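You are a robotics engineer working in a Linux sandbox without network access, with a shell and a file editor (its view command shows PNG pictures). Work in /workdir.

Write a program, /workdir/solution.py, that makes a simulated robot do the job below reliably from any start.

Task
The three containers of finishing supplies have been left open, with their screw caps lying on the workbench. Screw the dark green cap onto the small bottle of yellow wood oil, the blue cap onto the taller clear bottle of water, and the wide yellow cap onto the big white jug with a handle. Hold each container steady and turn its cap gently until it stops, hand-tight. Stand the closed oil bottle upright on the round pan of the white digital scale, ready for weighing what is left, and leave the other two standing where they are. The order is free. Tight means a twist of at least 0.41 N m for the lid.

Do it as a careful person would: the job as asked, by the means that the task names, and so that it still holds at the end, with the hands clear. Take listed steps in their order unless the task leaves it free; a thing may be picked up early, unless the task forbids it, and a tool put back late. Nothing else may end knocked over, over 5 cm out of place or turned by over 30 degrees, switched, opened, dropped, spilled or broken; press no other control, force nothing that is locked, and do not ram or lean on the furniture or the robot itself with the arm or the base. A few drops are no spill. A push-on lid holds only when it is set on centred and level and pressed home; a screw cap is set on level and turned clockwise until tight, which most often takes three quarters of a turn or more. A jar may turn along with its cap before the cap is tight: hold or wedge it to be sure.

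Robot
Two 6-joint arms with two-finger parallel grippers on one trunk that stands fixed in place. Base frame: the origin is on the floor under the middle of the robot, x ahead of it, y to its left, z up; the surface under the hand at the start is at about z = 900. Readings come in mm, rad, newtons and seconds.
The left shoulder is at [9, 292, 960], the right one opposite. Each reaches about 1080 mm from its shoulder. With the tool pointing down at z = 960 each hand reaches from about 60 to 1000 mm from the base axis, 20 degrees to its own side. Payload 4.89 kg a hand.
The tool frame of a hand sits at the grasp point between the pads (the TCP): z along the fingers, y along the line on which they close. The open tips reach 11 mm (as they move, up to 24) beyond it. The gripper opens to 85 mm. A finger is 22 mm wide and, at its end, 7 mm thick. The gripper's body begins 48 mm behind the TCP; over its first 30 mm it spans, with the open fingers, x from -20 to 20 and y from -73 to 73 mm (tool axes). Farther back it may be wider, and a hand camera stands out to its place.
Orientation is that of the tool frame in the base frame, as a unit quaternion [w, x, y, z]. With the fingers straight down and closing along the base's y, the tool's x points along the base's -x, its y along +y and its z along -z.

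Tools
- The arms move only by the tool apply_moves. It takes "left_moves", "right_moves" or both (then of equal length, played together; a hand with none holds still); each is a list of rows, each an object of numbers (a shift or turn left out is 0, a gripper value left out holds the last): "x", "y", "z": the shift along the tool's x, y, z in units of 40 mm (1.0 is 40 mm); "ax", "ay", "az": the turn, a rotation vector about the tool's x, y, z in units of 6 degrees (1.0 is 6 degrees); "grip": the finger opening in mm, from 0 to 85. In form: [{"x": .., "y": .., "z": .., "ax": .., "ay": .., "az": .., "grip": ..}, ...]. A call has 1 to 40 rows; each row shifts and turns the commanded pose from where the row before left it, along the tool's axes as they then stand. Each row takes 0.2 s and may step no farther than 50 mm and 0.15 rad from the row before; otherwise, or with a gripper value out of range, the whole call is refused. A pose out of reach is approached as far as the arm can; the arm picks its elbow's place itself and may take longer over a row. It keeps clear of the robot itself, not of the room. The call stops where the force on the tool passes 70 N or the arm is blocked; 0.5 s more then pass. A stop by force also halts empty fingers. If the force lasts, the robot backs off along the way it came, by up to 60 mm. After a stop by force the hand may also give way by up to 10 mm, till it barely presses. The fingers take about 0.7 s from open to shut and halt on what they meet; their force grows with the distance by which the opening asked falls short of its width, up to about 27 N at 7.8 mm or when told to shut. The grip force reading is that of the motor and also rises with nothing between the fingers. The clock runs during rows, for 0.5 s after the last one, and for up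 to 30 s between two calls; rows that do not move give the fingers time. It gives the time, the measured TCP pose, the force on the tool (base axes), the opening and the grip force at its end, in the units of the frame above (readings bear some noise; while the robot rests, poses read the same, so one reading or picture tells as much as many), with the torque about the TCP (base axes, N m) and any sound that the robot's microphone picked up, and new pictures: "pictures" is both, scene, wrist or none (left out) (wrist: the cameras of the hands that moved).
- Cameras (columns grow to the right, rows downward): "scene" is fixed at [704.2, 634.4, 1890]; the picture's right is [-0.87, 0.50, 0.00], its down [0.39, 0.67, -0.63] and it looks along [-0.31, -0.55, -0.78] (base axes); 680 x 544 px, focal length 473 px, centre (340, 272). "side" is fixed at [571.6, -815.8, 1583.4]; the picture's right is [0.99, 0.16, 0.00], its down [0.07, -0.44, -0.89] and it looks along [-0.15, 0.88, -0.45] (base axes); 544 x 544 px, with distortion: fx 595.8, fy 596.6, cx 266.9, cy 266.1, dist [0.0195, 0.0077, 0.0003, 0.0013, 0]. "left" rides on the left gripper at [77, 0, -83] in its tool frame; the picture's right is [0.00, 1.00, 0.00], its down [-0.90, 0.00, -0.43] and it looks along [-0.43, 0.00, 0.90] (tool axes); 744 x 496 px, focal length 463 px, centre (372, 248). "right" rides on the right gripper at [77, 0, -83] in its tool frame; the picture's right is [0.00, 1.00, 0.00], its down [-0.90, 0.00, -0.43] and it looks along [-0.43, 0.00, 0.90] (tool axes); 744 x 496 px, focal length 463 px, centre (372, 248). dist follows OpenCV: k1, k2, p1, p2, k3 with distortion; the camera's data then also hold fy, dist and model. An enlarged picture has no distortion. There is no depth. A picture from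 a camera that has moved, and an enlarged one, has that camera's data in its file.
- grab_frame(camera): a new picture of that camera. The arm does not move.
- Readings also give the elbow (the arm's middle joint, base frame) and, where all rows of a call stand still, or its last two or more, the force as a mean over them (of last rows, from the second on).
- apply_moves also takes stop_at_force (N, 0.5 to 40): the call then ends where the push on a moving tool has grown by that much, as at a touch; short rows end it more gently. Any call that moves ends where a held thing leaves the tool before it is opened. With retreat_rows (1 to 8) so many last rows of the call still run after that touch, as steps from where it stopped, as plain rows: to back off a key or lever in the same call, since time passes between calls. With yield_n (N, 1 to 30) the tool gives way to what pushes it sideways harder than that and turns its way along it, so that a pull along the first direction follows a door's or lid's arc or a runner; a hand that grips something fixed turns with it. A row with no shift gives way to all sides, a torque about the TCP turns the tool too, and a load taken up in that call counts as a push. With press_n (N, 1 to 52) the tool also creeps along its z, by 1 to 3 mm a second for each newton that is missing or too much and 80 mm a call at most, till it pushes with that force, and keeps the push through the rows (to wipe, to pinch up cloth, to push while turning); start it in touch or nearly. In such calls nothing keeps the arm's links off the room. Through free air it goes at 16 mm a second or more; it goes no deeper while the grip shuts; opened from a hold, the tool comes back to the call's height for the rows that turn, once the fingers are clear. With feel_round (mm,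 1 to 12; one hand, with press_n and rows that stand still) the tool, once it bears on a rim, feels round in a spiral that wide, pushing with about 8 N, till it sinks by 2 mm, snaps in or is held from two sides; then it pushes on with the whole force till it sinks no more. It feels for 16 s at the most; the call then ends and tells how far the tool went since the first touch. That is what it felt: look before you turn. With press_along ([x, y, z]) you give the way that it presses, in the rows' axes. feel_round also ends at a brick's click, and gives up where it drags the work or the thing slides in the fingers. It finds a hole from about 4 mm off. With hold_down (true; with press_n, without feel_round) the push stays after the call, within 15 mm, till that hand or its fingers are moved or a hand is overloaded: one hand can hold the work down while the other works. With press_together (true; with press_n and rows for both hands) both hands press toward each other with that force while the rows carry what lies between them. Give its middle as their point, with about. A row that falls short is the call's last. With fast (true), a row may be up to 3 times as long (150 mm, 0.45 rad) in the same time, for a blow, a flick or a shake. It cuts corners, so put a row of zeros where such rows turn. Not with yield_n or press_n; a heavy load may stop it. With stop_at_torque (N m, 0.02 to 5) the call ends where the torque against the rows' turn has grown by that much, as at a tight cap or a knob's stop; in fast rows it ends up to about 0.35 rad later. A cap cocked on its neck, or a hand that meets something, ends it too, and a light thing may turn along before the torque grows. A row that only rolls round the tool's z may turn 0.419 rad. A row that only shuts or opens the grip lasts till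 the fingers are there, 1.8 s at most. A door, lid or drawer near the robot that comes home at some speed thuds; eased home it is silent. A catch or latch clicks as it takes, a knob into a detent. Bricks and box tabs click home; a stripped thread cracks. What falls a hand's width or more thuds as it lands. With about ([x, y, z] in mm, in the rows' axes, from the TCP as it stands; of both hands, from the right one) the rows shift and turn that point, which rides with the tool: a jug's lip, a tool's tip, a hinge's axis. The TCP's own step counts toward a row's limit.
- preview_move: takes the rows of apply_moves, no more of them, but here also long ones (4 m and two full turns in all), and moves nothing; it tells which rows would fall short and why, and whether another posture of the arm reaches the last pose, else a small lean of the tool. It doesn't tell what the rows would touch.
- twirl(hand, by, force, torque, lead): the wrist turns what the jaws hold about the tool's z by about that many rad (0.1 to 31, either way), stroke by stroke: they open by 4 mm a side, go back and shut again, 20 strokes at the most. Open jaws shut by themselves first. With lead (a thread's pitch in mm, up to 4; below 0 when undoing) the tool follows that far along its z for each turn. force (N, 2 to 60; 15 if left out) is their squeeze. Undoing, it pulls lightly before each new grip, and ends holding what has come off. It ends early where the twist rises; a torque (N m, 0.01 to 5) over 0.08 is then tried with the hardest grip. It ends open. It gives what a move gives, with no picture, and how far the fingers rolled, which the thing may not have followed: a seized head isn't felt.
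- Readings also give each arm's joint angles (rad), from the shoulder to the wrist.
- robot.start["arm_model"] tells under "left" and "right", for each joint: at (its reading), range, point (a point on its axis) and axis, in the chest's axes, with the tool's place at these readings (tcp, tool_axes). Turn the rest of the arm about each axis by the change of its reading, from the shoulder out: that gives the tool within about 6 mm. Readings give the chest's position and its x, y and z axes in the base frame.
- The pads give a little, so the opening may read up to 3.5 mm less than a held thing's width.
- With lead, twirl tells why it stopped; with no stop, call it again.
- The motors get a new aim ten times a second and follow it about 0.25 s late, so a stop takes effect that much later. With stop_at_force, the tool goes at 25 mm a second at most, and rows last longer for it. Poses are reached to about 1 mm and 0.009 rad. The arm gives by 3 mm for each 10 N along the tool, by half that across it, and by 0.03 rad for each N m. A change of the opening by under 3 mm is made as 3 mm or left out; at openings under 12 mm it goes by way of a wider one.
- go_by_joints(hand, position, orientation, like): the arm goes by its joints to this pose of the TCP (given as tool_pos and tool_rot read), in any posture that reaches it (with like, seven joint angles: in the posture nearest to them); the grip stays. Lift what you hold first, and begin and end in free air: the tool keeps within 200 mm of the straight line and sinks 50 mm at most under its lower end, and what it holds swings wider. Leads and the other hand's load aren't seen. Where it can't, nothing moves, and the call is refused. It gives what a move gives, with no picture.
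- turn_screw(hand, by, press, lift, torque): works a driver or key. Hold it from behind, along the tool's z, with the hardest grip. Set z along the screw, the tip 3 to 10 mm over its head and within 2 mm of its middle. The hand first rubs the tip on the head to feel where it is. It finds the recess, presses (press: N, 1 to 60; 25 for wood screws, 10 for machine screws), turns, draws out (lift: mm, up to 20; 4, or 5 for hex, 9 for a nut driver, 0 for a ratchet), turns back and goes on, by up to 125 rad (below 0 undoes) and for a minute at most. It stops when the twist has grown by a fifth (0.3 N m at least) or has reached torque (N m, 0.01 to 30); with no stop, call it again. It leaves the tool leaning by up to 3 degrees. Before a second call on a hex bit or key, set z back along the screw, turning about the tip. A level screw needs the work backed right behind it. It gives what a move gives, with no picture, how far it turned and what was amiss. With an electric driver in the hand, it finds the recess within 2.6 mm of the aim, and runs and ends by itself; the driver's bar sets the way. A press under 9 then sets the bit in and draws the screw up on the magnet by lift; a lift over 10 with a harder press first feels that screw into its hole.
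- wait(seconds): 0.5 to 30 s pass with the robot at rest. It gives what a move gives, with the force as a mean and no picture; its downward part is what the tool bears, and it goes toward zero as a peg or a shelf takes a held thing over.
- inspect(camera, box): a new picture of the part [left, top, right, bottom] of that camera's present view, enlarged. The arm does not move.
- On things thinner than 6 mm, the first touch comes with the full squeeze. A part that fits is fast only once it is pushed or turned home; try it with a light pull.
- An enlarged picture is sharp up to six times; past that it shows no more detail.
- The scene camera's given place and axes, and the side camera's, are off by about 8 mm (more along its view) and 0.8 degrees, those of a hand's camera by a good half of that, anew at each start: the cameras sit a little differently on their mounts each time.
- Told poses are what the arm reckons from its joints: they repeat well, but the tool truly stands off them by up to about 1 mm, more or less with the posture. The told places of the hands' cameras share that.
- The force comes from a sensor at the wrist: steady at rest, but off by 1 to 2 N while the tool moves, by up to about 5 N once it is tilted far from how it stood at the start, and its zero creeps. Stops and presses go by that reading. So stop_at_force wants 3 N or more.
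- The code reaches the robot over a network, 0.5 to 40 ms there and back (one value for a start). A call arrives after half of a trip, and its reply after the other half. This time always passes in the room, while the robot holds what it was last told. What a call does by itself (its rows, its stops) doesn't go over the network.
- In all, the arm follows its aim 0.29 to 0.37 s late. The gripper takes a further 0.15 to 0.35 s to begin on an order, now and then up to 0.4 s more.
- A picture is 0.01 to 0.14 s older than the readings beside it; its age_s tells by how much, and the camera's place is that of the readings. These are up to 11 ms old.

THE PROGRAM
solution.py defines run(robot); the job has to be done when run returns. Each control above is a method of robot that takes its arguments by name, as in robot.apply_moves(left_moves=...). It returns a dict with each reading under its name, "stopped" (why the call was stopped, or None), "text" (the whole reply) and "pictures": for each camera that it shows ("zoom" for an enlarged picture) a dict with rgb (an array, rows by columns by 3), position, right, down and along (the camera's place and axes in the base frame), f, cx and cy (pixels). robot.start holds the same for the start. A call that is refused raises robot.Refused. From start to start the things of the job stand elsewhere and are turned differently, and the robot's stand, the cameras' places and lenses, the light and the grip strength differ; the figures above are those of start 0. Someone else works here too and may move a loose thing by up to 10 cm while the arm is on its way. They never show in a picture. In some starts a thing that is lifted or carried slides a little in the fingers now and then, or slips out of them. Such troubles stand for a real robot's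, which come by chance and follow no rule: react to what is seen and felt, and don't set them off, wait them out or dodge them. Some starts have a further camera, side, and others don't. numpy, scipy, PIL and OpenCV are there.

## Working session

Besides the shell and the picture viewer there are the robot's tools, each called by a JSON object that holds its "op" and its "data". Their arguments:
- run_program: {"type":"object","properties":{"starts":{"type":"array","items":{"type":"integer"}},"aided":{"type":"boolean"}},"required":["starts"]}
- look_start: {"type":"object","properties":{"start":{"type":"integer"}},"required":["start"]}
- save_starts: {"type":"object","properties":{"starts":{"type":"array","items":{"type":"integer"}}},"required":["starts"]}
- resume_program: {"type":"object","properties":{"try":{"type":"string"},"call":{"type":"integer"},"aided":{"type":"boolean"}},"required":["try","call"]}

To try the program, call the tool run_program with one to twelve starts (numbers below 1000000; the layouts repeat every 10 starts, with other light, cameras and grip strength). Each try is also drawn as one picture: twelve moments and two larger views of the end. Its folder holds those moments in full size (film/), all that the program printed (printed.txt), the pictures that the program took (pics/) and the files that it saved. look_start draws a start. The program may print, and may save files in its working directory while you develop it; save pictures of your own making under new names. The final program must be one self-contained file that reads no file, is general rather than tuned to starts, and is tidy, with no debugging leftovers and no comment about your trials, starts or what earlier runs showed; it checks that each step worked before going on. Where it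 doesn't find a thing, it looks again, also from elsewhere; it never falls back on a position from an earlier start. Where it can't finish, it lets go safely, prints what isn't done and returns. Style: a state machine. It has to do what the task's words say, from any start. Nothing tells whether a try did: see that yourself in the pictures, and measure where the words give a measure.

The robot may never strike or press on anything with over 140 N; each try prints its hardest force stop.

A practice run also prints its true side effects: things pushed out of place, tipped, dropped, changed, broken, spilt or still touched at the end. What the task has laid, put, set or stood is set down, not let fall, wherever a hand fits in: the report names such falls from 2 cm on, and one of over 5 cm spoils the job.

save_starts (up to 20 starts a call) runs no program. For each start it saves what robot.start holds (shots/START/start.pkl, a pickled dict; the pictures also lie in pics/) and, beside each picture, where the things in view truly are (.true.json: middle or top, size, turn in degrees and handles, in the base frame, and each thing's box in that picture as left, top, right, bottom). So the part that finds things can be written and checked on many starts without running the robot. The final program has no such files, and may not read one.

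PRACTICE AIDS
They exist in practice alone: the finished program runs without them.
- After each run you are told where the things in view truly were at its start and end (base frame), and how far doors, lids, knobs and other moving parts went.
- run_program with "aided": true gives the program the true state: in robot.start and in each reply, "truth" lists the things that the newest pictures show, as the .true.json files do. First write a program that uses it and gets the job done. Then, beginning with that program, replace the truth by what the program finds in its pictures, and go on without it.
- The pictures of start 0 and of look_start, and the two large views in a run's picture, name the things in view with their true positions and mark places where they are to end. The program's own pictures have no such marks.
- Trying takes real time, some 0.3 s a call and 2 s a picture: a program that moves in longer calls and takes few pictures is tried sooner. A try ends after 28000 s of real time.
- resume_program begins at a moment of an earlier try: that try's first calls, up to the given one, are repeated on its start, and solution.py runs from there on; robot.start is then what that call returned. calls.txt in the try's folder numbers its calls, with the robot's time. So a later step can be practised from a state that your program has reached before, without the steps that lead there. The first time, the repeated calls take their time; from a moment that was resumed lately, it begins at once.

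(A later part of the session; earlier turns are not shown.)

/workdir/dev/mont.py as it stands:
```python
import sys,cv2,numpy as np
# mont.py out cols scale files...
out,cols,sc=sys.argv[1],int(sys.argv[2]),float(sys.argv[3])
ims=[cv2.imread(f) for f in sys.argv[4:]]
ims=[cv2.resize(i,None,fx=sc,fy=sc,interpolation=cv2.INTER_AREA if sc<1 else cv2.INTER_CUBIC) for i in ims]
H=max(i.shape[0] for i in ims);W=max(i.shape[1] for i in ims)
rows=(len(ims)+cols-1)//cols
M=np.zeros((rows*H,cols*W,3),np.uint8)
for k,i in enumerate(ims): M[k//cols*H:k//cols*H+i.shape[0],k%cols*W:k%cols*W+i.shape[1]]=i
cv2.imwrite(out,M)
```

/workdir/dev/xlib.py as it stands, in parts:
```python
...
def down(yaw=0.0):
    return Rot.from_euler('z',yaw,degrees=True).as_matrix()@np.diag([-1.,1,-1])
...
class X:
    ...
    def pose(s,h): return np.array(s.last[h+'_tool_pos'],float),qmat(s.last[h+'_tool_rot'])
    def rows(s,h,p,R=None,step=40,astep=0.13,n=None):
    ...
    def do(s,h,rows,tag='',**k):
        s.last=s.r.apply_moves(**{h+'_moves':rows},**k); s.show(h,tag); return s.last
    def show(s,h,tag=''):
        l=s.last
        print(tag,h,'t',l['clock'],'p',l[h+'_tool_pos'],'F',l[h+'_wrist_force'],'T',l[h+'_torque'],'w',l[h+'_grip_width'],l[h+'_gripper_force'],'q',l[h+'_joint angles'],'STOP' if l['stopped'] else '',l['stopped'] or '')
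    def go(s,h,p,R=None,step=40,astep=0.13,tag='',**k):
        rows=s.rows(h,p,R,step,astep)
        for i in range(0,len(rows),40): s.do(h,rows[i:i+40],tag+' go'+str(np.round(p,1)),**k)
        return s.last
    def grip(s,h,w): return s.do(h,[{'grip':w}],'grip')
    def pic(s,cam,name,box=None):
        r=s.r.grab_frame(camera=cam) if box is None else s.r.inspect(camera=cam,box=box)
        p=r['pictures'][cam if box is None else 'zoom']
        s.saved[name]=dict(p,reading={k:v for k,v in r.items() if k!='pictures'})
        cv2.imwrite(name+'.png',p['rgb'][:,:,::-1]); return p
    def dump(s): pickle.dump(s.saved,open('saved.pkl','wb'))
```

View /workdir/v/m.png

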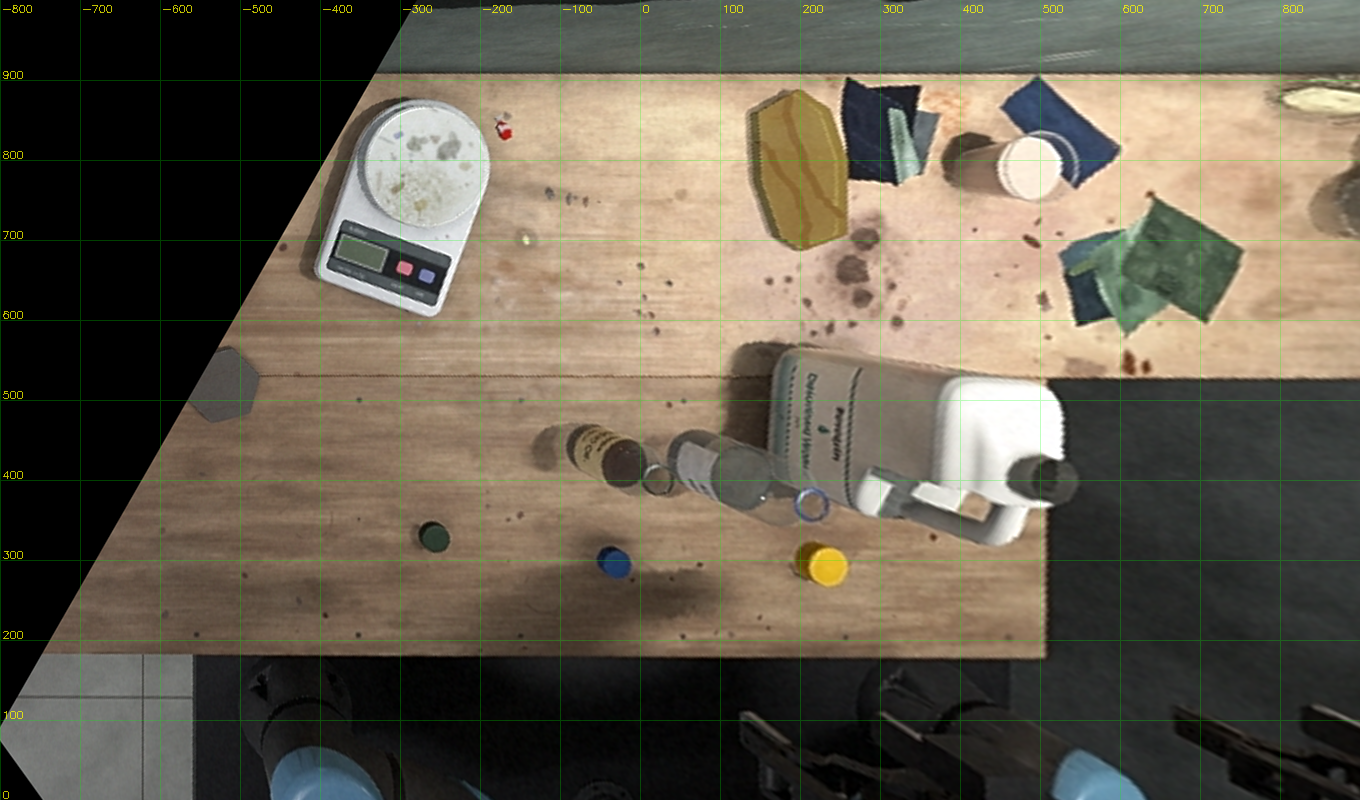

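{"op": "run_program", "data": {"starts": [0], "aided": true}}

```text
start 0: the program ran to its end; ended at 36 s after 24 calls; force stops 0; side effects: oil is still touched; oil/cap is still touched; picture: runs/004_start0/film.png
truly, at the start (base frame, mm): bottle of wood oil middle [439.0, 78.0, 974.0], turned 128.0 degrees; bottle of clean water middle [426.0, -52.0, 994.0], turned -126.0 degrees; deionised water jug middle [477.0, -200.0, 1034.0], turned 176.0 degrees; scale pan top [781.0, 292.0, 937.0], turned -90.0 degrees; lid middle [300.0, -200.0, 911.0], turned -90.0 degrees; lid middle [330.0, 270.0, 908.0], turned -90.0 degrees; lid middle [300.0, 50.0, 908.0], turned -90.0 degrees
truly, at the end (base frame, mm): bottle of wood oil middle [439.0, 78.0, 974.0], turned 128.0 degrees; bottle of clean water middle [426.0, -52.0, 994.0], turned -126.0 degrees; deionised water jug middle [477.0, -200.0, 1034.0], turned 176.0 degrees; scale pan top [781.0, 292.0, 937.0], turned -90.0 degrees; lid middle [439.0, 78.0, 1062.0], turned -80.0 degrees; lid middle [300.0, 50.0, 908.0], turned -90.0 degrees; blue scale tare button middle [651.0, 288.0, 929.0], slid to -0.0 (shut 0.0, open 2.0); lid middle [300.0, -200.0, 911.0], turned -90.0 degrees; pink scale power button middle [660.0, 314.0, 929.0], slid to -0.0 (shut 0.0, open 2.0); white digital scale middle [741.0, 306.0, 919.0], turned -109.0 degrees; crumpled red sweet wrapper middle [832.0, 184.0, 904.0], turned 25.0 degrees; green resin and wood plaque middle [780.0, -174.0, 907.0], turned -90.0 degrees
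truly, parts that move: pink scale power button slides from 0 (shut) to 2 (open) mm: -0 at the start, -0 to -0 on the way, -0 at the end; blue scale tare button slides from 0 (shut) to 2 (open) mm: -0 at the start, -0 to -0 on the way, -0 at the end
.7, 0.1, 0.3] T [-0.01, 0.09, -0.04] w 85.1 0.1 q [0.862, 0.284, 0.0, 0.827, 1.112, 1.573, -0.187]  
 go[ 330  270 1200] right t 6.3 p [330.1, 270.2, 1200.4] F [0.2, -0.2, 0.1] T [0.02, 0.06, -0.02] w 85.1 0.0 q [1.016, 0.688, 0.0, 0.478, 1.162, 1.571, -0.55]  
 go[330 270 960] right t 8.3 p [330.3, 271.5, 960.7] F [0.3, 0.3, 0.8] T [-0.06, 0.05, 0.0] w 85.1 0.0 q [1.016, 0.634, 0.0, 1.196, 1.829, 1.567, -0.557]  
grip right t 9.8 p [330.3, 271.6, 960.5] F [0.5, 0.9, 0.5] T [-0.14, 0.07, -0.01] w 50.4 0.1 q [1.016, 0.634, 0.0, 1.196, 1.829, 1.567, -0.557]  
 go[330 270 925] right t 11.0 p [329.5, 269.9, 925.6] F [0.1, 0.2, 0.4] T [-0.03, 0.02, 0.0] w 50.4 0.0 q [1.016, 0.654, 0.0, 1.253, 1.908, 1.567, -0.557]  
grip right t 13.1 p [329.5, 269.9, 925.7] F [0.0, 0.2, 0.5] T [-0.01, 0.02, 0.01] w 33.2 26.7 q [1.016, 0.654, 0.0, 1.253, 1.908, 1.567, -0.557]  
 go[ 330  270 1200] right t 15.2 p [329.5, 269.3, 1199.8] F [0.7, 0.4, 0.2] T [-0.08, 0.12, 0.0] w 33.2 26.7 q [1.014, 0.675, 0.0, 0.503, 1.178, 1.567, -0.559]  
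 go[ 400  -50 1300] right t 17.7 p [399.7, -49.6, 1300.0] F [0.6, 0.1, -0.1] T [-0.04, 0.1, -0.02] w 33.2 26.6 q [0.56, 0.059, 0.0, 1.098, 1.159, 1.576, -0.483]  
 go[ 423.7  165.  1261.9] left t 20.6 p [423.4, 164.9, 1261.5] F [0.3, 0.7, 0.0] T [-0.09, 0.08, -0.02] w 85.1 0.1 q [0.305, -0.115, 0.0, 1.37, 1.253, 1.573, -1.087]  
 go[ 423.7  165.  1211.9] left t 23.0 p [424.1, 164.7, 1212.5] F [4.3, 0.5, 0.8] T [0.1, 0.34, -0.6] w 85.1 0.1 q [-0.281, -0.457, 0.0, 2.014, 1.354, 0.501, -1.803]  
 go[ 423.7  165.  1011.9] left t 24.9 p [422.7, 164.5, 1012.4] F [4.3, 0.3, 1.3] T [0.19, 0.32, -0.59] w 85.1 0.0 q [-0.283, -0.288, 0.0, 2.459, 1.967, 0.499, -1.799]  
 go[438.5  80.6 966.4] left t 29.4 p [438.4, 81.0, 965.9] F [4.4, -0.5, 0.4] T [0.13, 0.32, -0.59] w 85.1 0.2 q [-0.016, 0.084, 0.0, 2.499, 2.869, 0.513, -1.241]  
grip left t 31.4 p [438.4, 80.9, 966.0] F [4.4, -0.3, 0.6] T [0.15, 0.32, -0.56] w 59.6 26.7 q [-0.016, 0.084, 0.0, 2.498, 2.868, 0.511, -1.239]  
 go[ 439.   78. 1200.] right t 33.4 p [439.1, 78.8, 1200.2] F [0.6, 0.2, 0.4] T [-0.01, 0.09, -0.02] w 33.2 26.4 q [0.705, 0.304, 0.0, 1.072, 1.375, 1.569, -1.042]  
 go[ 439.   78. 1120.] right t 34.6 p [438.4, 77.6, 1120.4] F [0.6, 0.0, 0.5] T [-0.03, 0.09, 0.01] w 33.2 26.8 q [0.703, 0.281, 0.0, 1.306, 1.59, 1.569, -1.042]  
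 go[ 439.   78. 1080.] right t 36.2 p [439.0, 77.5, 1079.0] F [0.5, 0.4, 0.5] T [-0.06, 0.09, 0.0] w 33.2 26.4 q [0.703, 0.288, 0.0, 1.4, 1.691, 1.569, -1.042]
```

```bash
cd /workdir/runs/004_start0; python3 ../../dev/mont.py ../../v/m.png 3 0.7 c0.png c1.png h0.png n0.png n1.png z0.png
```

```text
(no output)
```

View /workdir/v/m.png

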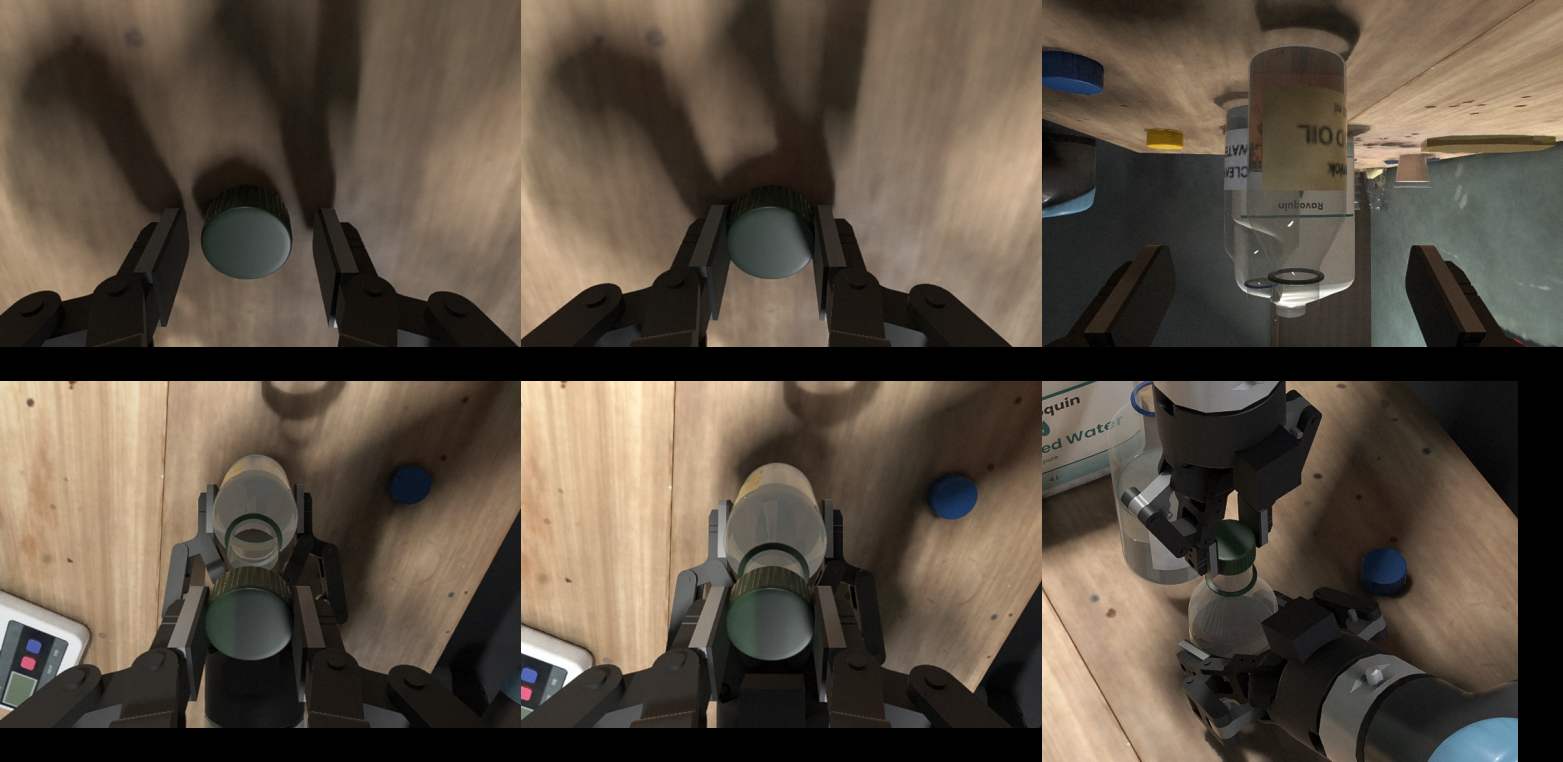

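```bash
cd /workdir/dev; cat > e4.py <<'E'
def run(robot):
    x=X(robot)
    h='right'
    x.do(h,[dict(z=0.1)]*8,'touch',stop_at_force=4); print(x.last['text'])
    x.do(h,[{}]*5,'press',press_n=6); print(x.last['text'][-300:])
    for s in range(6):
        for k in range(3):
            x.do(h,[dict(az=1.25)]*4,'turn',press_n=6,stop_at_torque=0.45)
            if x.last['stopped']: break
        if x.last['stopped']: break
        x.grip(h,44)
        x.do(h,[dict(az=-3)]*5,'back')
        x.grip(h,0)
    print(x.last['text']); print(x.last.get('truth'))
    r=robot.wait(seconds=1); x.last=r; x.show(h); x.show('left')
    x.grip(h,44)
    x.pic('right','n1')
    x.pic('scene','z0',[260,240,400,352])
    print(x.saved['z0']['reading'].get('truth'))
    x.dump()
E
cat xlib.py e4.py > ../solution.py
```

```text
(no output)
```

{"op": "resume_program", "data": {"try": "004_start0", "call": 24, "aided": true}}

```text
start 0: the program ran to its end; ended at 70 s after 25 calls; force stops 0; side effects: oil is still touched; picture: runs/005_start0/film.png
truly, at the start (base frame, mm): bottle of wood oil middle [439.0, 78.0, 974.0], turned 128.0 degrees; bottle of clean water middle [426.0, -52.0, 994.0], turned -126.0 degrees; deionised water jug middle [477.0, -200.0, 1034.0], turned 176.0 degrees; scale pan top [781.0, 292.0, 937.0], turned -90.0 degrees; lid middle [300.0, -200.0, 911.0], turned -90.0 degrees; lid middle [330.0, 270.0, 908.0], turned -90.0 degrees; lid middle [300.0, 50.0, 908.0], turned -90.0 degrees
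truly, at the end (base frame, mm): bottle of wood oil middle [439.0, 77.0, 974.0], turned 126.0 degrees; bottle of clean water middle [426.0, -52.0, 994.0], turned -126.0 degrees; deionised water jug middle [477.0, -200.0, 1034.0], turned 176.0 degrees; scale pan top [781.0, 292.0, 937.0], turned -90.0 degrees; lid middle [439.0, 77.0, 1044.0], turned 14.0 degrees; lid middle [300.0, 50.0, 908.0], turned -90.0 degrees; blue scale tare button middle [651.0, 288.0, 929.0], slid to -0.0 (shut 0.0, open 2.0); lid middle [300.0, -200.0, 911.0], turned -90.0 degrees; pink scale power button middle [660.0, 314.0, 929.0], slid to -0.0 (shut 0.0, open 2.0); white digital scale middle [741.0, 306.0, 919.0], turned -109.0 degrees; crumpled red sweet wrapper middle [832.0, 184.0, 904.0], turned 25.0 degrees; green resin and wood plaque middle [780.0, -174.0, 907.0], turned -90.0 degrees
truly, parts that move: pink scale power button slides from 0 (shut) to 2 (open) mm: -0 at the start, -0 to -0 on the way, -0 at the end; blue scale tare button slides from 0 (shut) to 2 (open) mm: -0 at the start, -0 to -0 on the way, -0 at the end
ze': [32.0, 18.0, 7.0], 'yaw': 25.0, 'tilt': 0, 'foot_top_z': [900.0, 907.0]}, {'name': 'green resin and wood plaque', 'centre': [780.0, -174.0, 907.0], 'size': [110.0, 197.0, 14.0], 'yaw': -90.0, 'tilt': 0, 'foot_top_z': [900.0, 914.0]}]
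 right t 68.6 p [439.0, 78.1, 1054.0] F [0.9, 2.6, 0.4] T [0.01, 0.15, -0.44] w 32.8 26.7 q [0.705, 0.302, 0.0, 1.447, 1.747, 1.569, -0.953]  
 left t 68.6 p [438.2, 80.6, 966.2] F [4.4, -2.6, 0.6] T [0.28, 0.34, -0.22] w 59.6 26.5 q [-0.014, 0.08, 0.0, 2.496, 2.861, 0.517, -1.244]  
grip right t 69.8 p [438.4, 77.4, 1053.8] F [0.2, 0.1, -0.1] T [-0.04, 0.04, -0.01] w 44.0 0.1 q [0.703, 0.3, 0.0, 1.45, 1.747, 1.569, -0.962]  
[{'name': 'bottle of wood oil', 'centre': [439.0, 77.0, 974.0], 'size': [60.0, 60.0, 148.0], 'yaw': 126.0, 'tilt': 0, 'foot_top_z': [900.0, 1048.0]}, {'name': 'bottle of clean water', 'centre': [426.0, -52.0, 994.0], 'size': [74.0, 74.0, 188.0], 'yaw': -126.0, 'tilt': 0, 'foot_top_z': [900.0, 1088.0]}, {'name': 'deionised water jug', 'centre': [477.0, -200.0, 1034.0], 'size': [170.0, 118.0, 268.0], 'yaw': 176.0, 'tilt': 0, 'foot_top_z': [900.0, 1168.0], 'handles': [[408.0, -196.0, 1071.0]]}, {'name': 'scale pan', 'top': [781.0, 292.0, 937.0], 'size': [100.0, 100.0], 'yaw': -90.0}, {'name': 'lid', 'centre': [439.0, 77.0, 1044.0], 'size': [34.0, 34.0, 16.0], 'yaw': 14.0, 'tilt': 0, 'foot_top_z': [1036.0, 1052.0]}, {'name': 'lid', 'centre': [300.0, 50.0, 908.0], 'size': [34.0, 34.0, 16.0], 'yaw': -90.0, 'tilt': 0, 'foot_top_z': [900.0, 916.0]}, {'name': 'blue scale tare button', 'centre': [651.0, 288.0, 929.0], 'handles': [[651.0, 288.0, 930.0]], 'moves': 'slides', 'axis': [0.0, 0.0, -1.0], 'now': -0.0, 'shut_open': [0.0, 2.0]}, {'name': 'lid', 'centre': [300.0, -200.0, 911.0], 'size': [48.0, 48.0, 22.0], 'yaw': -90.0, 'tilt': 0, 'foot_top_z': [900.0, 922.0]}, {'name': 'pink scale power button', 'centre': [660.0, 314.0, 929.0], 'handles': [[660.0, 314.0, 930.0]], 'moves': 'slides', 'axis': [0.0, 0.0, -1.0], 'now': -0.0, 'shut_open': [0.0, 2.0]}, {'name':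 'white digital scale', 'centre': [741.0, 306.0, 919.0], 'size': [162.0, 251.0, 38.0], 'yaw': -109.0, 'tilt': 0, 'foot_top_z': [900.0, 938.0]}, {'name': 'crumpled red sweet wrapper', 'centre': [832.0, 184.0, 904.0], 'size': [32.0, 18.0, 7.0], 'yaw': 25.0, 'tilt': 0, 'foot_top_z': [900.0, 907.0]}, {'name': 'green resin and wood plaque', 'centre': [780.0, -174.0, 907.0], 'size': [110.0, 197.0, 14.0], 'yaw': -90.0, 'tilt': 0, 'foot_top_z': [900.0, 914.0]}]
```

```bash
cd /workdir; grep -v '^\[{' runs/005_start0/printed.txt | grep -v '^left_\|^chest\|elbow\|joint' | cut -c1-330 | sed 's/ q \[[^]]*\]//'
```

```text
touch right t 38.1 p [439.1, 78.0, 1064.1] F [0.5, -0.2, 0.4] T [0.03, 0.09, 0.0] w 33.2 26.7 STOP stopped in row 6 (right hand): the force on the tool changed by as much as was asked; the commanded pose now lies on the row's line, as far along as the tool got
clock: 38.1
right_tool_pos: [439.1, 78.0, 1064.1]
right_tool_rot: [0.002, 0.766, -0.643, 0.0]
right_wrist_force: [0.5, -0.2, 0.4]
right_torque: [0.03, 0.09, 0.0]
right_grip_width: 33.2
right_gripper_force: 26.7
stopped in row 6 (right hand): the force on the tool changed by as much as was asked; the commanded pose now lies on the row's line, as far along as the tool got
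press right t 39.7 p [439.1, 77.9, 1064.1] F [0.3, -0.5, 4.9] T [0.03, 0.08, 0.01] w 33.2 26.4  
ight_gripper_force: 26.4
turn right t 41.1 p [439.0, 77.7, 1063.7] F [0.6, -0.2, 5.4] T [-0.02, 0.06, 0.05] w 33.2 27.0  
turn right t 42.5 p [438.9, 77.4, 1063.3] F [0.6, -0.3, 5.1] T [-0.04, 0.06, 0.03] w 33.2 26.3  
turn right t 44.0 p [438.9, 77.3, 1062.9] F [0.5, -0.7, 7.5] T [-0.05, 0.07, 0.04] w 33.2 27.1  
grip right t 45.4 p [438.9, 77.3, 1063.0] F [0.3, 0.3, 0.6] T [-0.04, 0.06, 0.0] w 44.4 0.1  
back right t 47.0 p [439.6, 77.8, 1060.4] F [1.0, 0.1, 0.2] T [-0.02, 0.14, 0.0] w 44.4 0.1  
grip right t 48.4 p [439.2, 77.8, 1060.6] F [1.0, -0.1, 0.2] T [-0.01, 0.19, 0.0] w 33.7 26.6  
turn right t 49.9 p [439.1, 77.7, 1060.2] F [0.4, -0.3, 4.3] T [-0.07, 0.09, 0.01] w 33.7 26.6  
turn right t 51.3 p [439.1, 77.7, 1059.9] F [0.2, -0.4, 6.6] T [-0.11, 0.11, 0.0] w 33.7 27.0  
turn right t 52.7 p [439.1, 77.7, 1059.6] F [0.1, -0.3, 5.9] T [-0.07, 0.11, 0.0] w 33.7 26.8  
grip right t 54.4 p [439.1, 77.7, 1059.6] F [0.4, 0.3, 0.3] T [-0.06, 0.06, -0.02] w 44.9 0.0  
back right t 56.0 p [439.2, 77.6, 1056.4] F [0.6, -0.1, 0.7] T [-0.02, 0.07, 0.0] w 44.9 0.3  
grip right t 57.2 p [439.0, 77.6, 1056.5] F [0.0, -0.1, 1.2] T [-0.03, 0.09, 0.0] w 33.2 26.5  
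turn right t 58.6 p [439.0, 77.6, 1056.1] F [-0.2, -0.5, 6.5] T [-0.13, 0.15, 0.04] w 33.2 26.7  
turn right t 60.0 p [439.2, 77.9, 1055.8] F [0.4, -0.9, 5.8] T [-0.09, 0.2, 0.03] w 33.2 26.8  
turn right t 61.5 p [439.2, 78.0, 1055.6] F [0.0, -2.4, 4.8] T [0.01, 0.18, 0.45] w 33.2 26.3  
grip right t 63.1 p [439.3, 77.9, 1055.6] F [0.5, -0.3, 0.2] T [0.03, 0.06, -0.03] w 44.0 0.1  
back right t 64.7 p [439.4, 77.6, 1053.5] F [0.6, -0.3, 0.4] T [0.02, 0.09, 0.0] w 44.0 0.0  
grip right t 66.1 p [439.2, 77.6, 1053.6] F [-0.3, 0.1, 0.5] T [-0.06, 0.14, 0.0] w 33.7 27.2  
turn right t 67.1 p [438.9, 78.2, 1054.0] F [1.0, 2.4, 0.2] T [0.0, 0.14, -0.43] w 32.8 27.0 STOP stopped in row 3 (right hand): the torque grew by the amount asked; the commanded pose is now the measured one
clock: 67.1
right_tool_pos: [438.9, 78.2, 1054.0]
right_tool_rot: [0.001, 0.736, -0.677, -0.001]
right_wrist_force: [1.0, 2.4, 0.2]
right_torque: [0.0, 0.14, -0.43]
right_grip_width: 32.8
right_gripper_force: 27.0
stopped in row 3 (right hand): the torque grew by the amount asked; the commanded pose is now the measured one
 right t 68.6 p [439.0, 78.1, 1054.0] F [0.9, 2.6, 0.4] T [0.01, 0.15, -0.44] w 32.8 26.7  
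 left t 68.6 p [438.2, 80.6, 966.2] F [4.4, -2.6, 0.6] T [0.28, 0.34, -0.22] w 59.6 26.5  
grip right t 69.8 p [438.4, 77.4, 1053.8] F [0.2, 0.1, -0.1] T [-0.04, 0.04, -0.01] w 44.0 0.1  
```

```bash
cd /workdir/dev; cat ../runs/005_start0/calls.txt | sed -n '22,46p' | tr '\n' ';'; cat >> xlib.py <<'E'
    def yaw(s,h):
        R=s.pose(h)[1]; return np.degrees(np.arctan2(-R[1,0],-R[0,0]))
    def truth(s,names=('lid','oil')):
        r=s.r.grab_frame(camera='scene')
        return [(t['name'][-5:],t['centre'],t.get('yaw'),t.get('tilt')) for t in r['truth'] if any(n in t['name'] for n in names) and t['centre'][2]>930]
    def q(s,h,rows,**k):
        s.last=l=s.r.apply_moves(**{h+'_moves':rows},**k); s.brief(h); return l
    def brief(s,h):
        l=s.last; print('t',l['clock'],'yaw %.1f'%s.yaw(h),'p',l[h+'_tool_pos'],'F',l[h+'_wrist_force'],'Tz',l[h+'_torque'][2],'w',l[h+'_grip_width'],(l['stopped'] or '')[:70])
E
cat > e5.py <<'E'
def run(robot):
    x=X(robot)
    h='right'
    x.q(h,[dict(az=1)]*3,press_n=6)
    for k in range(12):
        x.q(h,[dict(az=0.25)],press_n=6)
    print(x.truth())
    for k in range(3):
        x.q(h,[dict(az=0.5)]*3,press_n=6)
    print(x.truth())
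    x.q(h,[dict(az=1)]*3,press_n=20)
    x.q(h,[dict(az=2)]*3)
    print(x.truth())
    x.grip(h,44)
    x.q(h,[dict(az=-3)]*5)
    x.grip(h,0)
    print('undo')
    for k in range(8):
        x.q(h,[dict(az=-0.25)])
    print(x.truth())
E
cat xlib.py e5.py > ../solution.py
```

```text
22 36.2 s apply_moves;23 36.3 s grab_frame;24 36.3 s inspect;25 38.1 s apply_moves;26 39.7 s apply_moves;27 41.1 s apply_moves;28 42.5 s apply_moves;29 44.0 s apply_moves;30 45.4 s apply_moves;31 47.0 s apply_moves;32 48.4 s apply_moves;33 49.9 s apply_moves;34 51.3 s apply_moves;35 52.7 s apply_moves;36 54.4 s apply_moves;37 56.0 s apply_moves;38 57.2 s apply_moves;39 58.6 s apply_moves;40 60.0 s apply_moves;41 61.5 s apply_moves;42 63.1 s apply_moves;43 64.7 s apply_moves;44 66.1 s apply_moves;45 67.1 s apply_moves;46 68.6 s wait;
```

{"op": "resume_program", "data": {"try": "005_start0", "call": 40, "aided": true}}

```text
start 0: the program ran to its end; ended at 88 s after 33 calls; force stops 0; side effects: oil is still touched; oil/cap is still touched; picture: runs/006_start0/film.png
truly, at the start (base frame, mm): bottle of wood oil middle [439.0, 78.0, 974.0], turned 128.0 degrees; bottle of clean water middle [426.0, -52.0, 994.0], turned -126.0 degrees; deionised water jug middle [477.0, -200.0, 1034.0], turned 176.0 degrees; scale pan top [781.0, 292.0, 937.0], turned -90.0 degrees; lid middle [300.0, -200.0, 911.0], turned -90.0 degrees; lid middle [330.0, 270.0, 908.0], turned -90.0 degrees; lid middle [300.0, 50.0, 908.0], turned -90.0 degrees
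truly, at the end (base frame, mm): bottle of wood oil middle [439.0, 79.0, 974.0], turned 115.0 degrees; bottle of clean water middle [426.0, -52.0, 994.0], turned -126.0 degrees; deionised water jug middle [477.0, -200.0, 1034.0], turned 176.0 degrees; scale pan top [781.0, 292.0, 937.0], turned -90.0 degrees; lid middle [439.0, 79.0, 1044.0], turned 8.0 degrees; lid middle [300.0, 50.0, 908.0], turned -90.0 degrees; blue scale tare button middle [651.0, 288.0, 929.0], slid to -0.0 (shut 0.0, open 2.0); lid middle [300.0, -200.0, 911.0], turned -90.0 degrees; pink scale power button middle [660.0, 314.0, 929.0], slid to -0.0 (shut 0.0, open 2.0); white digital scale middle [741.0, 306.0, 919.0], turned -109.0 degrees; crumpled red sweet wrapper middle [832.0, 184.0, 904.0], turned 25.0 degrees; green resin and wood plaque middle [780.0, -174.0, 907.0], turned -90.0 degrees
truly, parts that move: blue scale tare button slides from 0 (shut) to 2 (open) mm: -0 at the start, -0 to -0 on the way, -0 at the end; pink scale power button slides from 0 (shut) to 2 (open) mm: -0 at the start, -0 to -0 on the way, -0 at the end
2, 77.5, 1055.6] F [-0.3, -1.9, 3.8] Tz 0.36 w 33.2 
t 63.7 yaw 17.9 p [439.1, 77.4, 1055.6] F [-0.4, -2.4, 6.4] Tz 0.37 w 33.2 
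t 64.5 yaw 16.6 p [439.2, 77.6, 1055.6] F [-0.1, -1.8, 6.0] Tz 0.41 w 33.2 
t 65.3 yaw 15.1 p [439.2, 77.5, 1055.6] F [-0.7, -2.1, 6.1] Tz 0.44 w 33.2 
t 66.2 yaw 13.6 p [439.3, 77.6, 1055.6] F [-0.5, -1.1, 6.0] Tz 0.46 w 33.2 
t 67.0 yaw 12.3 p [439.2, 77.4, 1055.6] F [-0.2, -2.1, 4.4] Tz 0.44 w 33.2 
t 67.8 yaw 10.7 p [439.3, 77.5, 1055.5] F [-1.0, -1.8, 6.5] Tz 0.44 w 33.2 
t 68.6 yaw 8.9 p [439.2, 77.5, 1055.5] F [-0.4, -1.9, 6.5] Tz 0.45 w 33.2 
t 69.5 yaw 8.0 p [439.2, 77.4, 1055.5] F [-1.0, -2.9, 6.1] Tz 0.59 w 33.2 
t 70.3 yaw 6.7 p [439.3, 77.1, 1055.4] F [0.3, -2.5, 5.9] Tz 0.68 w 33.2 
t 71.1 yaw 5.0 p [439.7, 77.1, 1055.3] F [-0.5, -2.3, 6.2] Tz 0.71 w 33.2 
[('d oil', [438.0, 77.0, 974.0], 126.0, 0), ('lid', [438.0, 77.0, 1043.0], 8.0, 0)]
t 72.4 yaw -3.8 p [440.5, 77.1, 1055.2] F [3.5, -2.5, 3.9] Tz 0.66 w 33.7 
t 73.6 yaw -13.1 p [439.9, 77.3, 1055.2] F [2.1, -1.7, 5.2] Tz 0.58 w 33.2 
t 74.8 yaw -22.3 p [439.4, 77.7, 1054.9] F [1.1, -1.4, 5.6] Tz 0.53 w 32.8 
[('d oil', [438.0, 78.0, 974.0], 124.0, 0), ('lid', [438.0, 78.0, 1044.0], 6.0, 0)]
t 76.0 yaw -40.1 p [440.0, 77.8, 1053.6] F [-0.3, -0.3, 17.4] Tz 0.6 w 33.2 
t 77.3 yaw -76.2 p [439.2, 77.1, 1049.8] F [-1.2, -0.9, 11.1] Tz 0.6 w 33.2 
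[('d oil', [438.0, 79.0, 974.0], 113.0, 0), ('lid', [438.0, 79.0, 1043.0], -5.0, 0)]
grip right t 79.0 p [439.1, 77.0, 1049.9] F [0.3, 0.6, 0.4] T [-0.11, 0.06, 0.01] w 44.0 0.0 q [0.705, 0.302, 0.0, 1.459, 1.761, 1.576, 2.035]  
t 80.6 yaw 12.9 p [439.0, 77.3, 1045.1] F [0.7, -0.3, 0.4] Tz -0.01 w 44.0 
grip right t 81.8 p [438.9, 78.6, 1045.4] F [0.3, 2.6, 0.7] T [0.15, -0.02, -0.01] w 33.2 27.0 q [0.705, 0.305, 0.0, 1.466, 1.77, 1.571, 0.478]  
undo
t 82.6 yaw 13.8 p [439.1, 78.5, 1045.5] F [0.0, 2.5, 2.1] Tz -0.35 w 33.2 
t 83.4 yaw 15.1 p [439.1, 78.1, 1045.5] F [-0.3, 3.8, 1.9] Tz -0.49 w 33.2 
t 84.2 yaw 16.3 p [439.1, 78.6, 1045.5] F [0.4, 2.7, 2.2] Tz -0.47 w 33.2 
t 85.1 yaw 18.1 p [439.2, 78.1, 1045.6] F [-0.9, 3.9, 2.2] Tz -0.45 w 33.2 
t 85.9 yaw 19.3 p [439.1, 78.3, 1045.6] F [0.3, 4.6, 1.8] Tz -0.47 w 33.2 
t 86.8 yaw 21.0 p [438.8, 78.4, 1045.5] F [0.3, 5.2, 1.9] Tz -0.44 w 33.2 
t 87.6 yaw 22.5 p [439.2, 78.1, 1045.6] F [0.4, 5.0, 2.3] Tz -0.43 w 33.2 
t 88.5 yaw 24.2 p [439.3, 78.6, 1045.6] F [0.1, 3.1, 2.0] Tz -0.41 w 33.2 
[('d oil', [439.0, 79.0, 974.0], 115.0, 1), ('lid', [439.0, 79.0, 1044.0], 8.0, 1)]
```

```bash
cd /workdir; cat $(ls -d runs/* | tail -1)/printed.txt | cut -c1-200 | head -22
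```

```text
t 61.2 yaw 22.3 p [439.0, 77.5, 1055.6] F [0.1, -1.7, 5.8] Tz 0.32 w 33.2 
t 62.1 yaw 21.0 p [439.2, 77.6, 1055.7] F [-0.1, -1.3, 6.5] Tz 0.35 w 33.2 
t 62.9 yaw 19.5 p [439.2, 77.5, 1055.6] F [-0.3, -1.9, 3.8] Tz 0.36 w 33.2 
t 63.7 yaw 17.9 p [439.1, 77.4, 1055.6] F [-0.4, -2.4, 6.4] Tz 0.37 w 33.2 
t 64.5 yaw 16.6 p [439.2, 77.6, 1055.6] F [-0.1, -1.8, 6.0] Tz 0.41 w 33.2 
t 65.3 yaw 15.1 p [439.2, 77.5, 1055.6] F [-0.7, -2.1, 6.1] Tz 0.44 w 33.2 
t 66.2 yaw 13.6 p [439.3, 77.6, 1055.6] F [-0.5, -1.1, 6.0] Tz 0.46 w 33.2 
t 67.0 yaw 12.3 p [439.2, 77.4, 1055.6] F [-0.2, -2.1, 4.4] Tz 0.44 w 33.2 
t 67.8 yaw 10.7 p [439.3, 77.5, 1055.5] F [-1.0, -1.8, 6.5] Tz 0.44 w 33.2 
t 68.6 yaw 8.9 p [439.2, 77.5, 1055.5] F [-0.4, -1.9, 6.5] Tz 0.45 w 33.2 
t 69.5 yaw 8.0 p [439.2, 77.4, 1055.5] F [-1.0, -2.9, 6.1] Tz 0.59 w 33.2 
t 70.3 yaw 6.7 p [439.3, 77.1, 1055.4] F [0.3, -2.5, 5.9] Tz 0.68 w 33.2 
t 71.1 yaw 5.0 p [439.7, 77.1, 1055.3] F [-0.5, -2.3, 6.2] Tz 0.71 w 33.2 
[('d oil', [438.0, 77.0, 974.0], 126.0, 0), ('lid', [438.0, 77.0, 1043.0], 8.0, 0)]
t 72.4 yaw -3.8 p [440.5, 77.1, 1055.2] F [3.5, -2.5, 3.9] Tz 0.66 w 33.7 
t 73.6 yaw -13.1 p [439.9, 77.3, 1055.2] F [2.1, -1.7, 5.2] Tz 0.58 w 33.2 
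t 74.8 yaw -22.3 p [439.4, 77.7, 1054.9] F [1.1, -1.4, 5.6] Tz 0.53 w 32.8 
[('d oil', [438.0, 78.0, 974.0], 124.0, 0), ('lid', [438.0, 78.0, 1044.0], 6.0, 0)]
t 76.0 yaw -40.1 p [440.0, 77.8, 1053.6] F [-0.3, -0.3, 17.4] Tz 0.6 w 33.2 
t 77.3 yaw -76.2 p [439.2, 77.1, 1049.8] F [-1.2, -0.9, 11.1] Tz 0.6 w 33.2 
[('d oil', [438.0, 79.0, 974.0], 113.0, 0), ('lid', [438.0, 79.0, 1043.0], -5.0, 0)]
grip right t 79.0 p [439.1, 77.0, 1049.9] F [0.3, 0.6, 0.4] T [-0.11, 0.06, 0.01] w 44.0 0.0 q [0.705, 0.302, 0.0, 1.459, 1.761, 1.576, 2.035]  
```

```bash
cd /workdir/dev; cat > e6.py <<'E'
def run(robot):
    x=X(robot)
    h='right'
    def fine(p,R,n=4):
        for i in range(n):
            x.q(h,x.rows(h,p,R,step=10))
            pp,RR=x.pose(h)
            print('   err',np.round(pp-p,1),np.round(np.degrees(Rot.from_matrix(R.T@RR).as_rotvec()),2))
            if np.linalg.norm(pp-p)<0.3: break
    R=down(100)
    for off in ([1,0],[2,0],[3,0],[0,-2],[0,-3.5]):
        print('OFF',off)
        fine(np.array([439+off[0],78+off[1],1078.]),R,3)
        x.q(h,[dict(z=0.05)]*9,stop_at_force=4)
        x.q(h,[{}]*5,press_n=6)
        if x.pose(h)[0][2]>1068:
            x.q(h,[{}]*5,press_n=8,feel_round=5); print(x.last['text'][-260:])
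        x.q(h,[dict(z=-0.2)]*2)
    print(x.truth())
E
cat xlib.py e6.py > ../solution.py
```

```text
(no output)
```

{"op": "resume_program", "data": {"try": "004_start0", "call": 24, "aided": true}}

```text
start 0: the program ran to its end; ended at 102 s after 34 calls; force stops 0; side effects: oil is still touched; oil/cap is still touched; picture: runs/007_start0/film.png
truly, at the start (base frame, mm): bottle of wood oil middle [439.0, 78.0, 974.0], turned 128.0 degrees; bottle of clean water middle [426.0, -52.0, 994.0], turned -126.0 degrees; deionised water jug middle [477.0, -200.0, 1034.0], turned 176.0 degrees; scale pan top [781.0, 292.0, 937.0], turned -90.0 degrees; lid middle [300.0, -200.0, 911.0], turned -90.0 degrees; lid middle [330.0, 270.0, 908.0], turned -90.0 degrees; lid middle [300.0, 50.0, 908.0], turned -90.0 degrees
truly, at the end (base frame, mm): bottle of wood oil middle [438.0, 78.0, 974.0], turned 128.0 degrees; bottle of clean water middle [426.0, -52.0, 994.0], turned -126.0 degrees; deionised water jug middle [477.0, -200.0, 1034.0], turned 176.0 degrees; scale pan top [781.0, 292.0, 937.0], turned -90.0 degrees; lid middle [438.0, 78.0, 1063.0], turned -80.0 degrees; lid middle [300.0, 50.0, 908.0], turned -90.0 degrees; blue scale tare button middle [651.0, 288.0, 929.0], slid to -0.0 (shut 0.0, open 2.0); lid middle [300.0, -200.0, 911.0], turned -90.0 degrees; pink scale power button middle [660.0, 314.0, 929.0], slid to -0.0 (shut 0.0, open 2.0); white digital scale middle [741.0, 306.0, 919.0], turned -109.0 degrees; crumpled red sweet wrapper middle [832.0, 184.0, 904.0], turned 25.0 degrees; green resin and wood plaque middle [780.0, -174.0, 907.0], turned -90.0 degrees
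truly, parts that move: blue scale tare button slides from 0 (shut) to 2 (open) mm: -0 at the start, -0 to -0 on the way, -0 at the end; pink scale power button slides from 0 (shut) to 2 (open) mm: -0 at the start, -0 to -0 on the way, -0 at the end
0.01 w 33.2 
t 76.1 yaw 100.1 p [437.6, 77.8, 1064.0] F [1.1, 0.2, 1.1] Tz -0.02 w 33.2 stopped in row 5 (right hand): it sank and bears again, or is held fro
e the first touch: [-3.9, 0.3, -9.5]
chest position: [0.0, 0.1, 960.0]
chest axes: [[1.0, 0.0, 0.0], [0.0, 1.0, 0.0], [0.0, 0.0, 1.0]]
stopped in row 5 (right hand): it sank and bears again, or is held from two sides; the commanded pose is now the measured one
t 77.1 yaw 100.1 p [437.4, 77.8, 1080.4] F [0.5, 0.2, -0.7] Tz -0.02 w 33.2 
OFF [0, -2]
t 77.9 yaw 100.1 p [439.2, 76.6, 1077.8] F [0.2, -0.1, 0.3] Tz -0.01 w 33.2 
   err [ 0.2  0.6 -0.2] [ 0.24  0.1  -0.14]
t 78.7 yaw 100.1 p [438.6, 75.7, 1077.8] F [0.8, 0.3, 0.3] Tz -0.01 w 33.2 
   err [-0.4 -0.3 -0.2] [-0.15 -0.18 -0.14]
t 79.5 yaw 99.6 p [438.6, 75.7, 1077.7] F [0.5, 0.2, 0.3] Tz -0.01 w 33.2 
   err [-0.4 -0.3 -0.3] [-0.06 -0.25  0.43]
t 81.0 yaw 99.6 p [439.9, 75.6, 1073.5] F [0.0, 0.2, 0.7] Tz 0.0 w 33.2 stopped in row 4 (right hand): the force on the tool changed by as muc
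t 82.6 yaw 99.6 p [440.0, 75.6, 1073.4] F [-0.3, -0.4, 4.6] Tz 0.0 w 33.2 
t 89.2 yaw 99.7 p [437.5, 77.7, 1064.1] F [0.9, 0.6, 0.8] Tz -0.01 w 33.2 stopped in row 5 (right hand): it sank and bears again, or is held fro
e the first touch: [-2.3, 2.3, -9.3]
chest position: [0.0, 0.1, 960.0]
chest axes: [[1.0, 0.0, 0.0], [0.0, 1.0, 0.0], [0.0, 0.0, 1.0]]
stopped in row 5 (right hand): it sank and bears again, or is held from two sides; the commanded pose is now the measured one
t 90.3 yaw 99.7 p [437.6, 77.9, 1079.8] F [0.6, -0.1, -0.5] Tz -0.02 w 33.2 
OFF [0, -3.5]
t 91.1 yaw 100.2 p [439.1, 74.6, 1077.9] F [0.5, 0.6, 0.0] Tz -0.01 w 33.2 
   err [ 0.1  0.1 -0.1] [-0.07 -0.09 -0.23]
t 92.6 yaw 100.2 p [439.2, 74.5, 1073.7] F [0.0, 0.4, 1.0] Tz -0.01 w 33.2 stopped in row 5 (right hand): the force on the tool changed by as muc
t 94.2 yaw 100.2 p [439.4, 74.6, 1073.5] F [-0.4, -0.7, 7.3] Tz -0.01 w 33.2 
t 100.9 yaw 100.1 p [438.2, 77.7, 1063.9] F [0.4, -0.2, 1.5] Tz -0.01 w 33.2 stopped in row 5 (right hand): it sank and bears again, or is held fro
e the first touch: [-1.2, 3.3, -9.4]
chest position: [0.0, 0.1, 960.0]
chest axes: [[1.0, 0.0, 0.0], [0.0, 1.0, 0.0], [0.0, 0.0, 1.0]]
stopped in row 5 (right hand): it sank and bears again, or is held from two sides; the commanded pose is now the measured one
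t 101.9 yaw 100.1 p [438.3, 78.1, 1080.3] F [0.5, -0.2, -0.5] Tz 0.0 w 33.2 
[('d oil', [438.0, 78.0, 974.0], 128.0, 0), ('lid', [438.0, 78.0, 1063.0], -80.0, 0)]
```

```bash
cd /workdir; cat $(ls -d runs/* | tail -1)/printed.txt | cut -c1-200 | head -32
```

```text
OFF [1, 0]
t 37.2 yaw 100.0 p [439.6, 78.5, 1078.5] F [0.4, 0.0, 0.8] Tz 0.02 w 33.2 
   err [-0.4  0.5  0.5] [-0.26  0.22  0.02]
t 38.0 yaw 100.0 p [440.3, 77.7, 1078.0] F [0.7, 0.0, -0.2] Tz 0.0 w 33.2 
   err [ 0.3 -0.3  0. ] [ 0.01 -0.16  0.02]
t 38.8 yaw 100.0 p [440.3, 77.8, 1078.2] F [0.8, -0.1, 0.0] Tz 0.01 w 33.2 
   err [ 0.3 -0.2  0.2] [ 0.1  -0.24  0.02]
t 40.2 yaw 100.0 p [440.3, 78.0, 1073.3] F [-0.1, -0.2, 1.3] Tz -0.01 w 33.2 stopped in row 5 (right hand): the force on the tool changed by as muc
t 41.9 yaw 100.0 p [440.3, 78.1, 1073.3] F [-0.4, -0.4, 5.3] Tz -0.02 w 33.2 
t 48.0 yaw 100.1 p [437.9, 77.9, 1064.1] F [1.7, 0.0, 1.1] Tz -0.01 w 33.2 stopped in row 5 (right hand): it sank and bears again, or is held fro
 the first touch: [-2.4, -0.1, -9.4]
chest position: [0.0, 0.1, 960.0]
chest axes: [[1.0, 0.0, 0.0], [0.0, 1.0, 0.0], [0.0, 0.0, 1.0]]
stopped in row 5 (right hand): it sank and bears again, or is held from two sides; the commanded pose is now the measured one
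t 49.1 yaw 100.1 p [438.0, 78.0, 1079.9] F [0.9, 0.1, -0.5] Tz -0.01 w 33.2 
OFF [2, 0]
t 49.9 yaw 100.1 p [440.4, 77.8, 1078.0] F [0.4, 0.0, -0.1] Tz -0.02 w 33.2 
   err [-0.6 -0.2  0. ] [ 0.24  0.1  -0.14]
t 50.7 yaw 99.5 p [441.8, 78.2, 1078.0] F [-0.1, 0.2, 0.3] Tz 0.01 w 33.2 
   err [0.8 0.2 0. ] [-0.13 -0.34  0.51]
t 51.5 yaw 100.1 p [440.5, 77.7, 1078.3] F [0.3, 0.5, 0.2] Tz 0.01 w 33.2 
   err [-0.5 -0.3  0.3] [-0.41  0.05 -0.14]
t 52.9 yaw 100.0 p [440.4, 77.9, 1073.3] F [0.8, 0.0, 1.6] Tz -0.02 w 33.2 stopped in row 4 (right hand): the force on the tool changed by as muc
t 54.6 yaw 100.0 p [440.4, 78.0, 1073.3] F [0.3, 0.0, 7.0] Tz -0.02 w 33.2 
t 60.5 yaw 100.1 p [437.9, 76.6, 1064.1] F [1.9, -0.2, 0.7] Tz -0.03 w 33.2 stopped in row 5 (right hand): it sank and bears again, or is held fro
 the first touch: [-2.7, -1.3, -9.3]
chest position: [0.0, 0.1, 960.0]
chest axes: [[1.0, 0.0, 0.0], [0.0, 1.0, 0.0], [0.0, 0.0, 1.0]]
stopped in row 5 (right hand): it sank and bears again, or is held from two sides; the commanded pose is now the measured one
t 61.5 yaw 100.1 p [437.9, 76.7, 1080.7] F [0.6, 0.0, 0.0] Tz -0.03 w 33.2 
OFF [3, 0]
t 62.3 yaw 100.1 p [441.9, 78.2, 1077.6] F [0.1, -0.2, 0.6] Tz -0.01 w 33.2 
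```

```bash
cd /workdir/dev; cat > e7.py <<'E'
def run(robot):
    x=X(robot)
    x.show=lambda h,tag='': print(x.last['stopped']) if x.last['stopped'] and 'asked' not in x.last['stopped'] else None
    T={t['name']:t for t in robot.start['truth'] if t['name']!='lid'}
    j=T['deionised water jug']; c=np.array(j['centre'],float); a=np.radians(j['yaw']); U=np.array([np.cos(a),np.sin(a),0]);V=np.array([-np.sin(a),np.cos(a),0])
    h='right'
    # shoulder limit with the left arm
    for y in (400,450,500,550):
        x.go('left',[330,y,1330],down(0)); print(x.last['left_joint angles'])
    x.go('left',[400,250,1330],down(0))
    x.grip(h,0)
    R=down(j['yaw']+90-180*round((j['yaw']+90)/180))
    for u,v in ((-40,0),(-55,0),(-70,0),(-82,0),(-70,45),(-40,50),(0,50),(0,60),(50,0),(75,0)):
        p=c+u*U+v*V; p[2]=1210
        x.go(h,p,R); p[2]=1185; x.go(h,p,R)
        x.do(h,[dict(z=0.1)]*22,stop_at_force=4)
        pp=x.pose(h)[0]; print(u,v,'tip z',round(pp[2]-24-900,1),x.last[h+'_wrist_force'],np.round(pp[:2]-p[:2],1))
        p[2]=1210; x.go(h,p,R)
    x.grip(h,70)
    cap=[t for t in robot.start['truth'] if t['name']=='lid' and t['size'][0]>40][0]['centre']
    x.go(h,[cap[0],cap[1],1230],down(0)); x.go(h,[cap[0],cap[1],980],down(0)); x.go(h,[cap[0],cap[1],926],down(0),step=15)
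    x.grip(h,0); x.brief(h)
    x.pic(h,'y0')
    x.go(h,[cap[0],cap[1],1260],down(0)); x.go(h,[c[0],c[1],1270],down(0)); x.pic(h,'y1'); x.go(h,[c[0],c[1],1203],down(0),step=15)
    x.q(h,[dict(z=0.05)]*14,stop_at_force=4)
    x.q(h,[{}]*5,press_n=6)
    if x.pose(h)[0][2]>1190: x.q(h,[{}]*5,press_n=8,feel_round=5)
    done=False
    for s in range(6):
        for k in range(6):
            x.q(h,[dict(az=1.25)]*2,press_n=6)
            if x.last[h+'_torque'][2]>0.3: done=True;break
        if done: break
        x.grip(h,58)
        x.do(h,x.rows(h,x.pose(h)[0]+[0,0,2],down(0)))
        x.grip(h,0)
    for k in range(14):
        x.q(h,[dict(az=0.4)],press_n=6)
        if x.last[h+'_torque'][2]>0.62: break
    print(x.truth(('lid','jug')))
    x.dump()
E
cat xlib.py e7.py > ../solution.py
```

```text
(no output)
```

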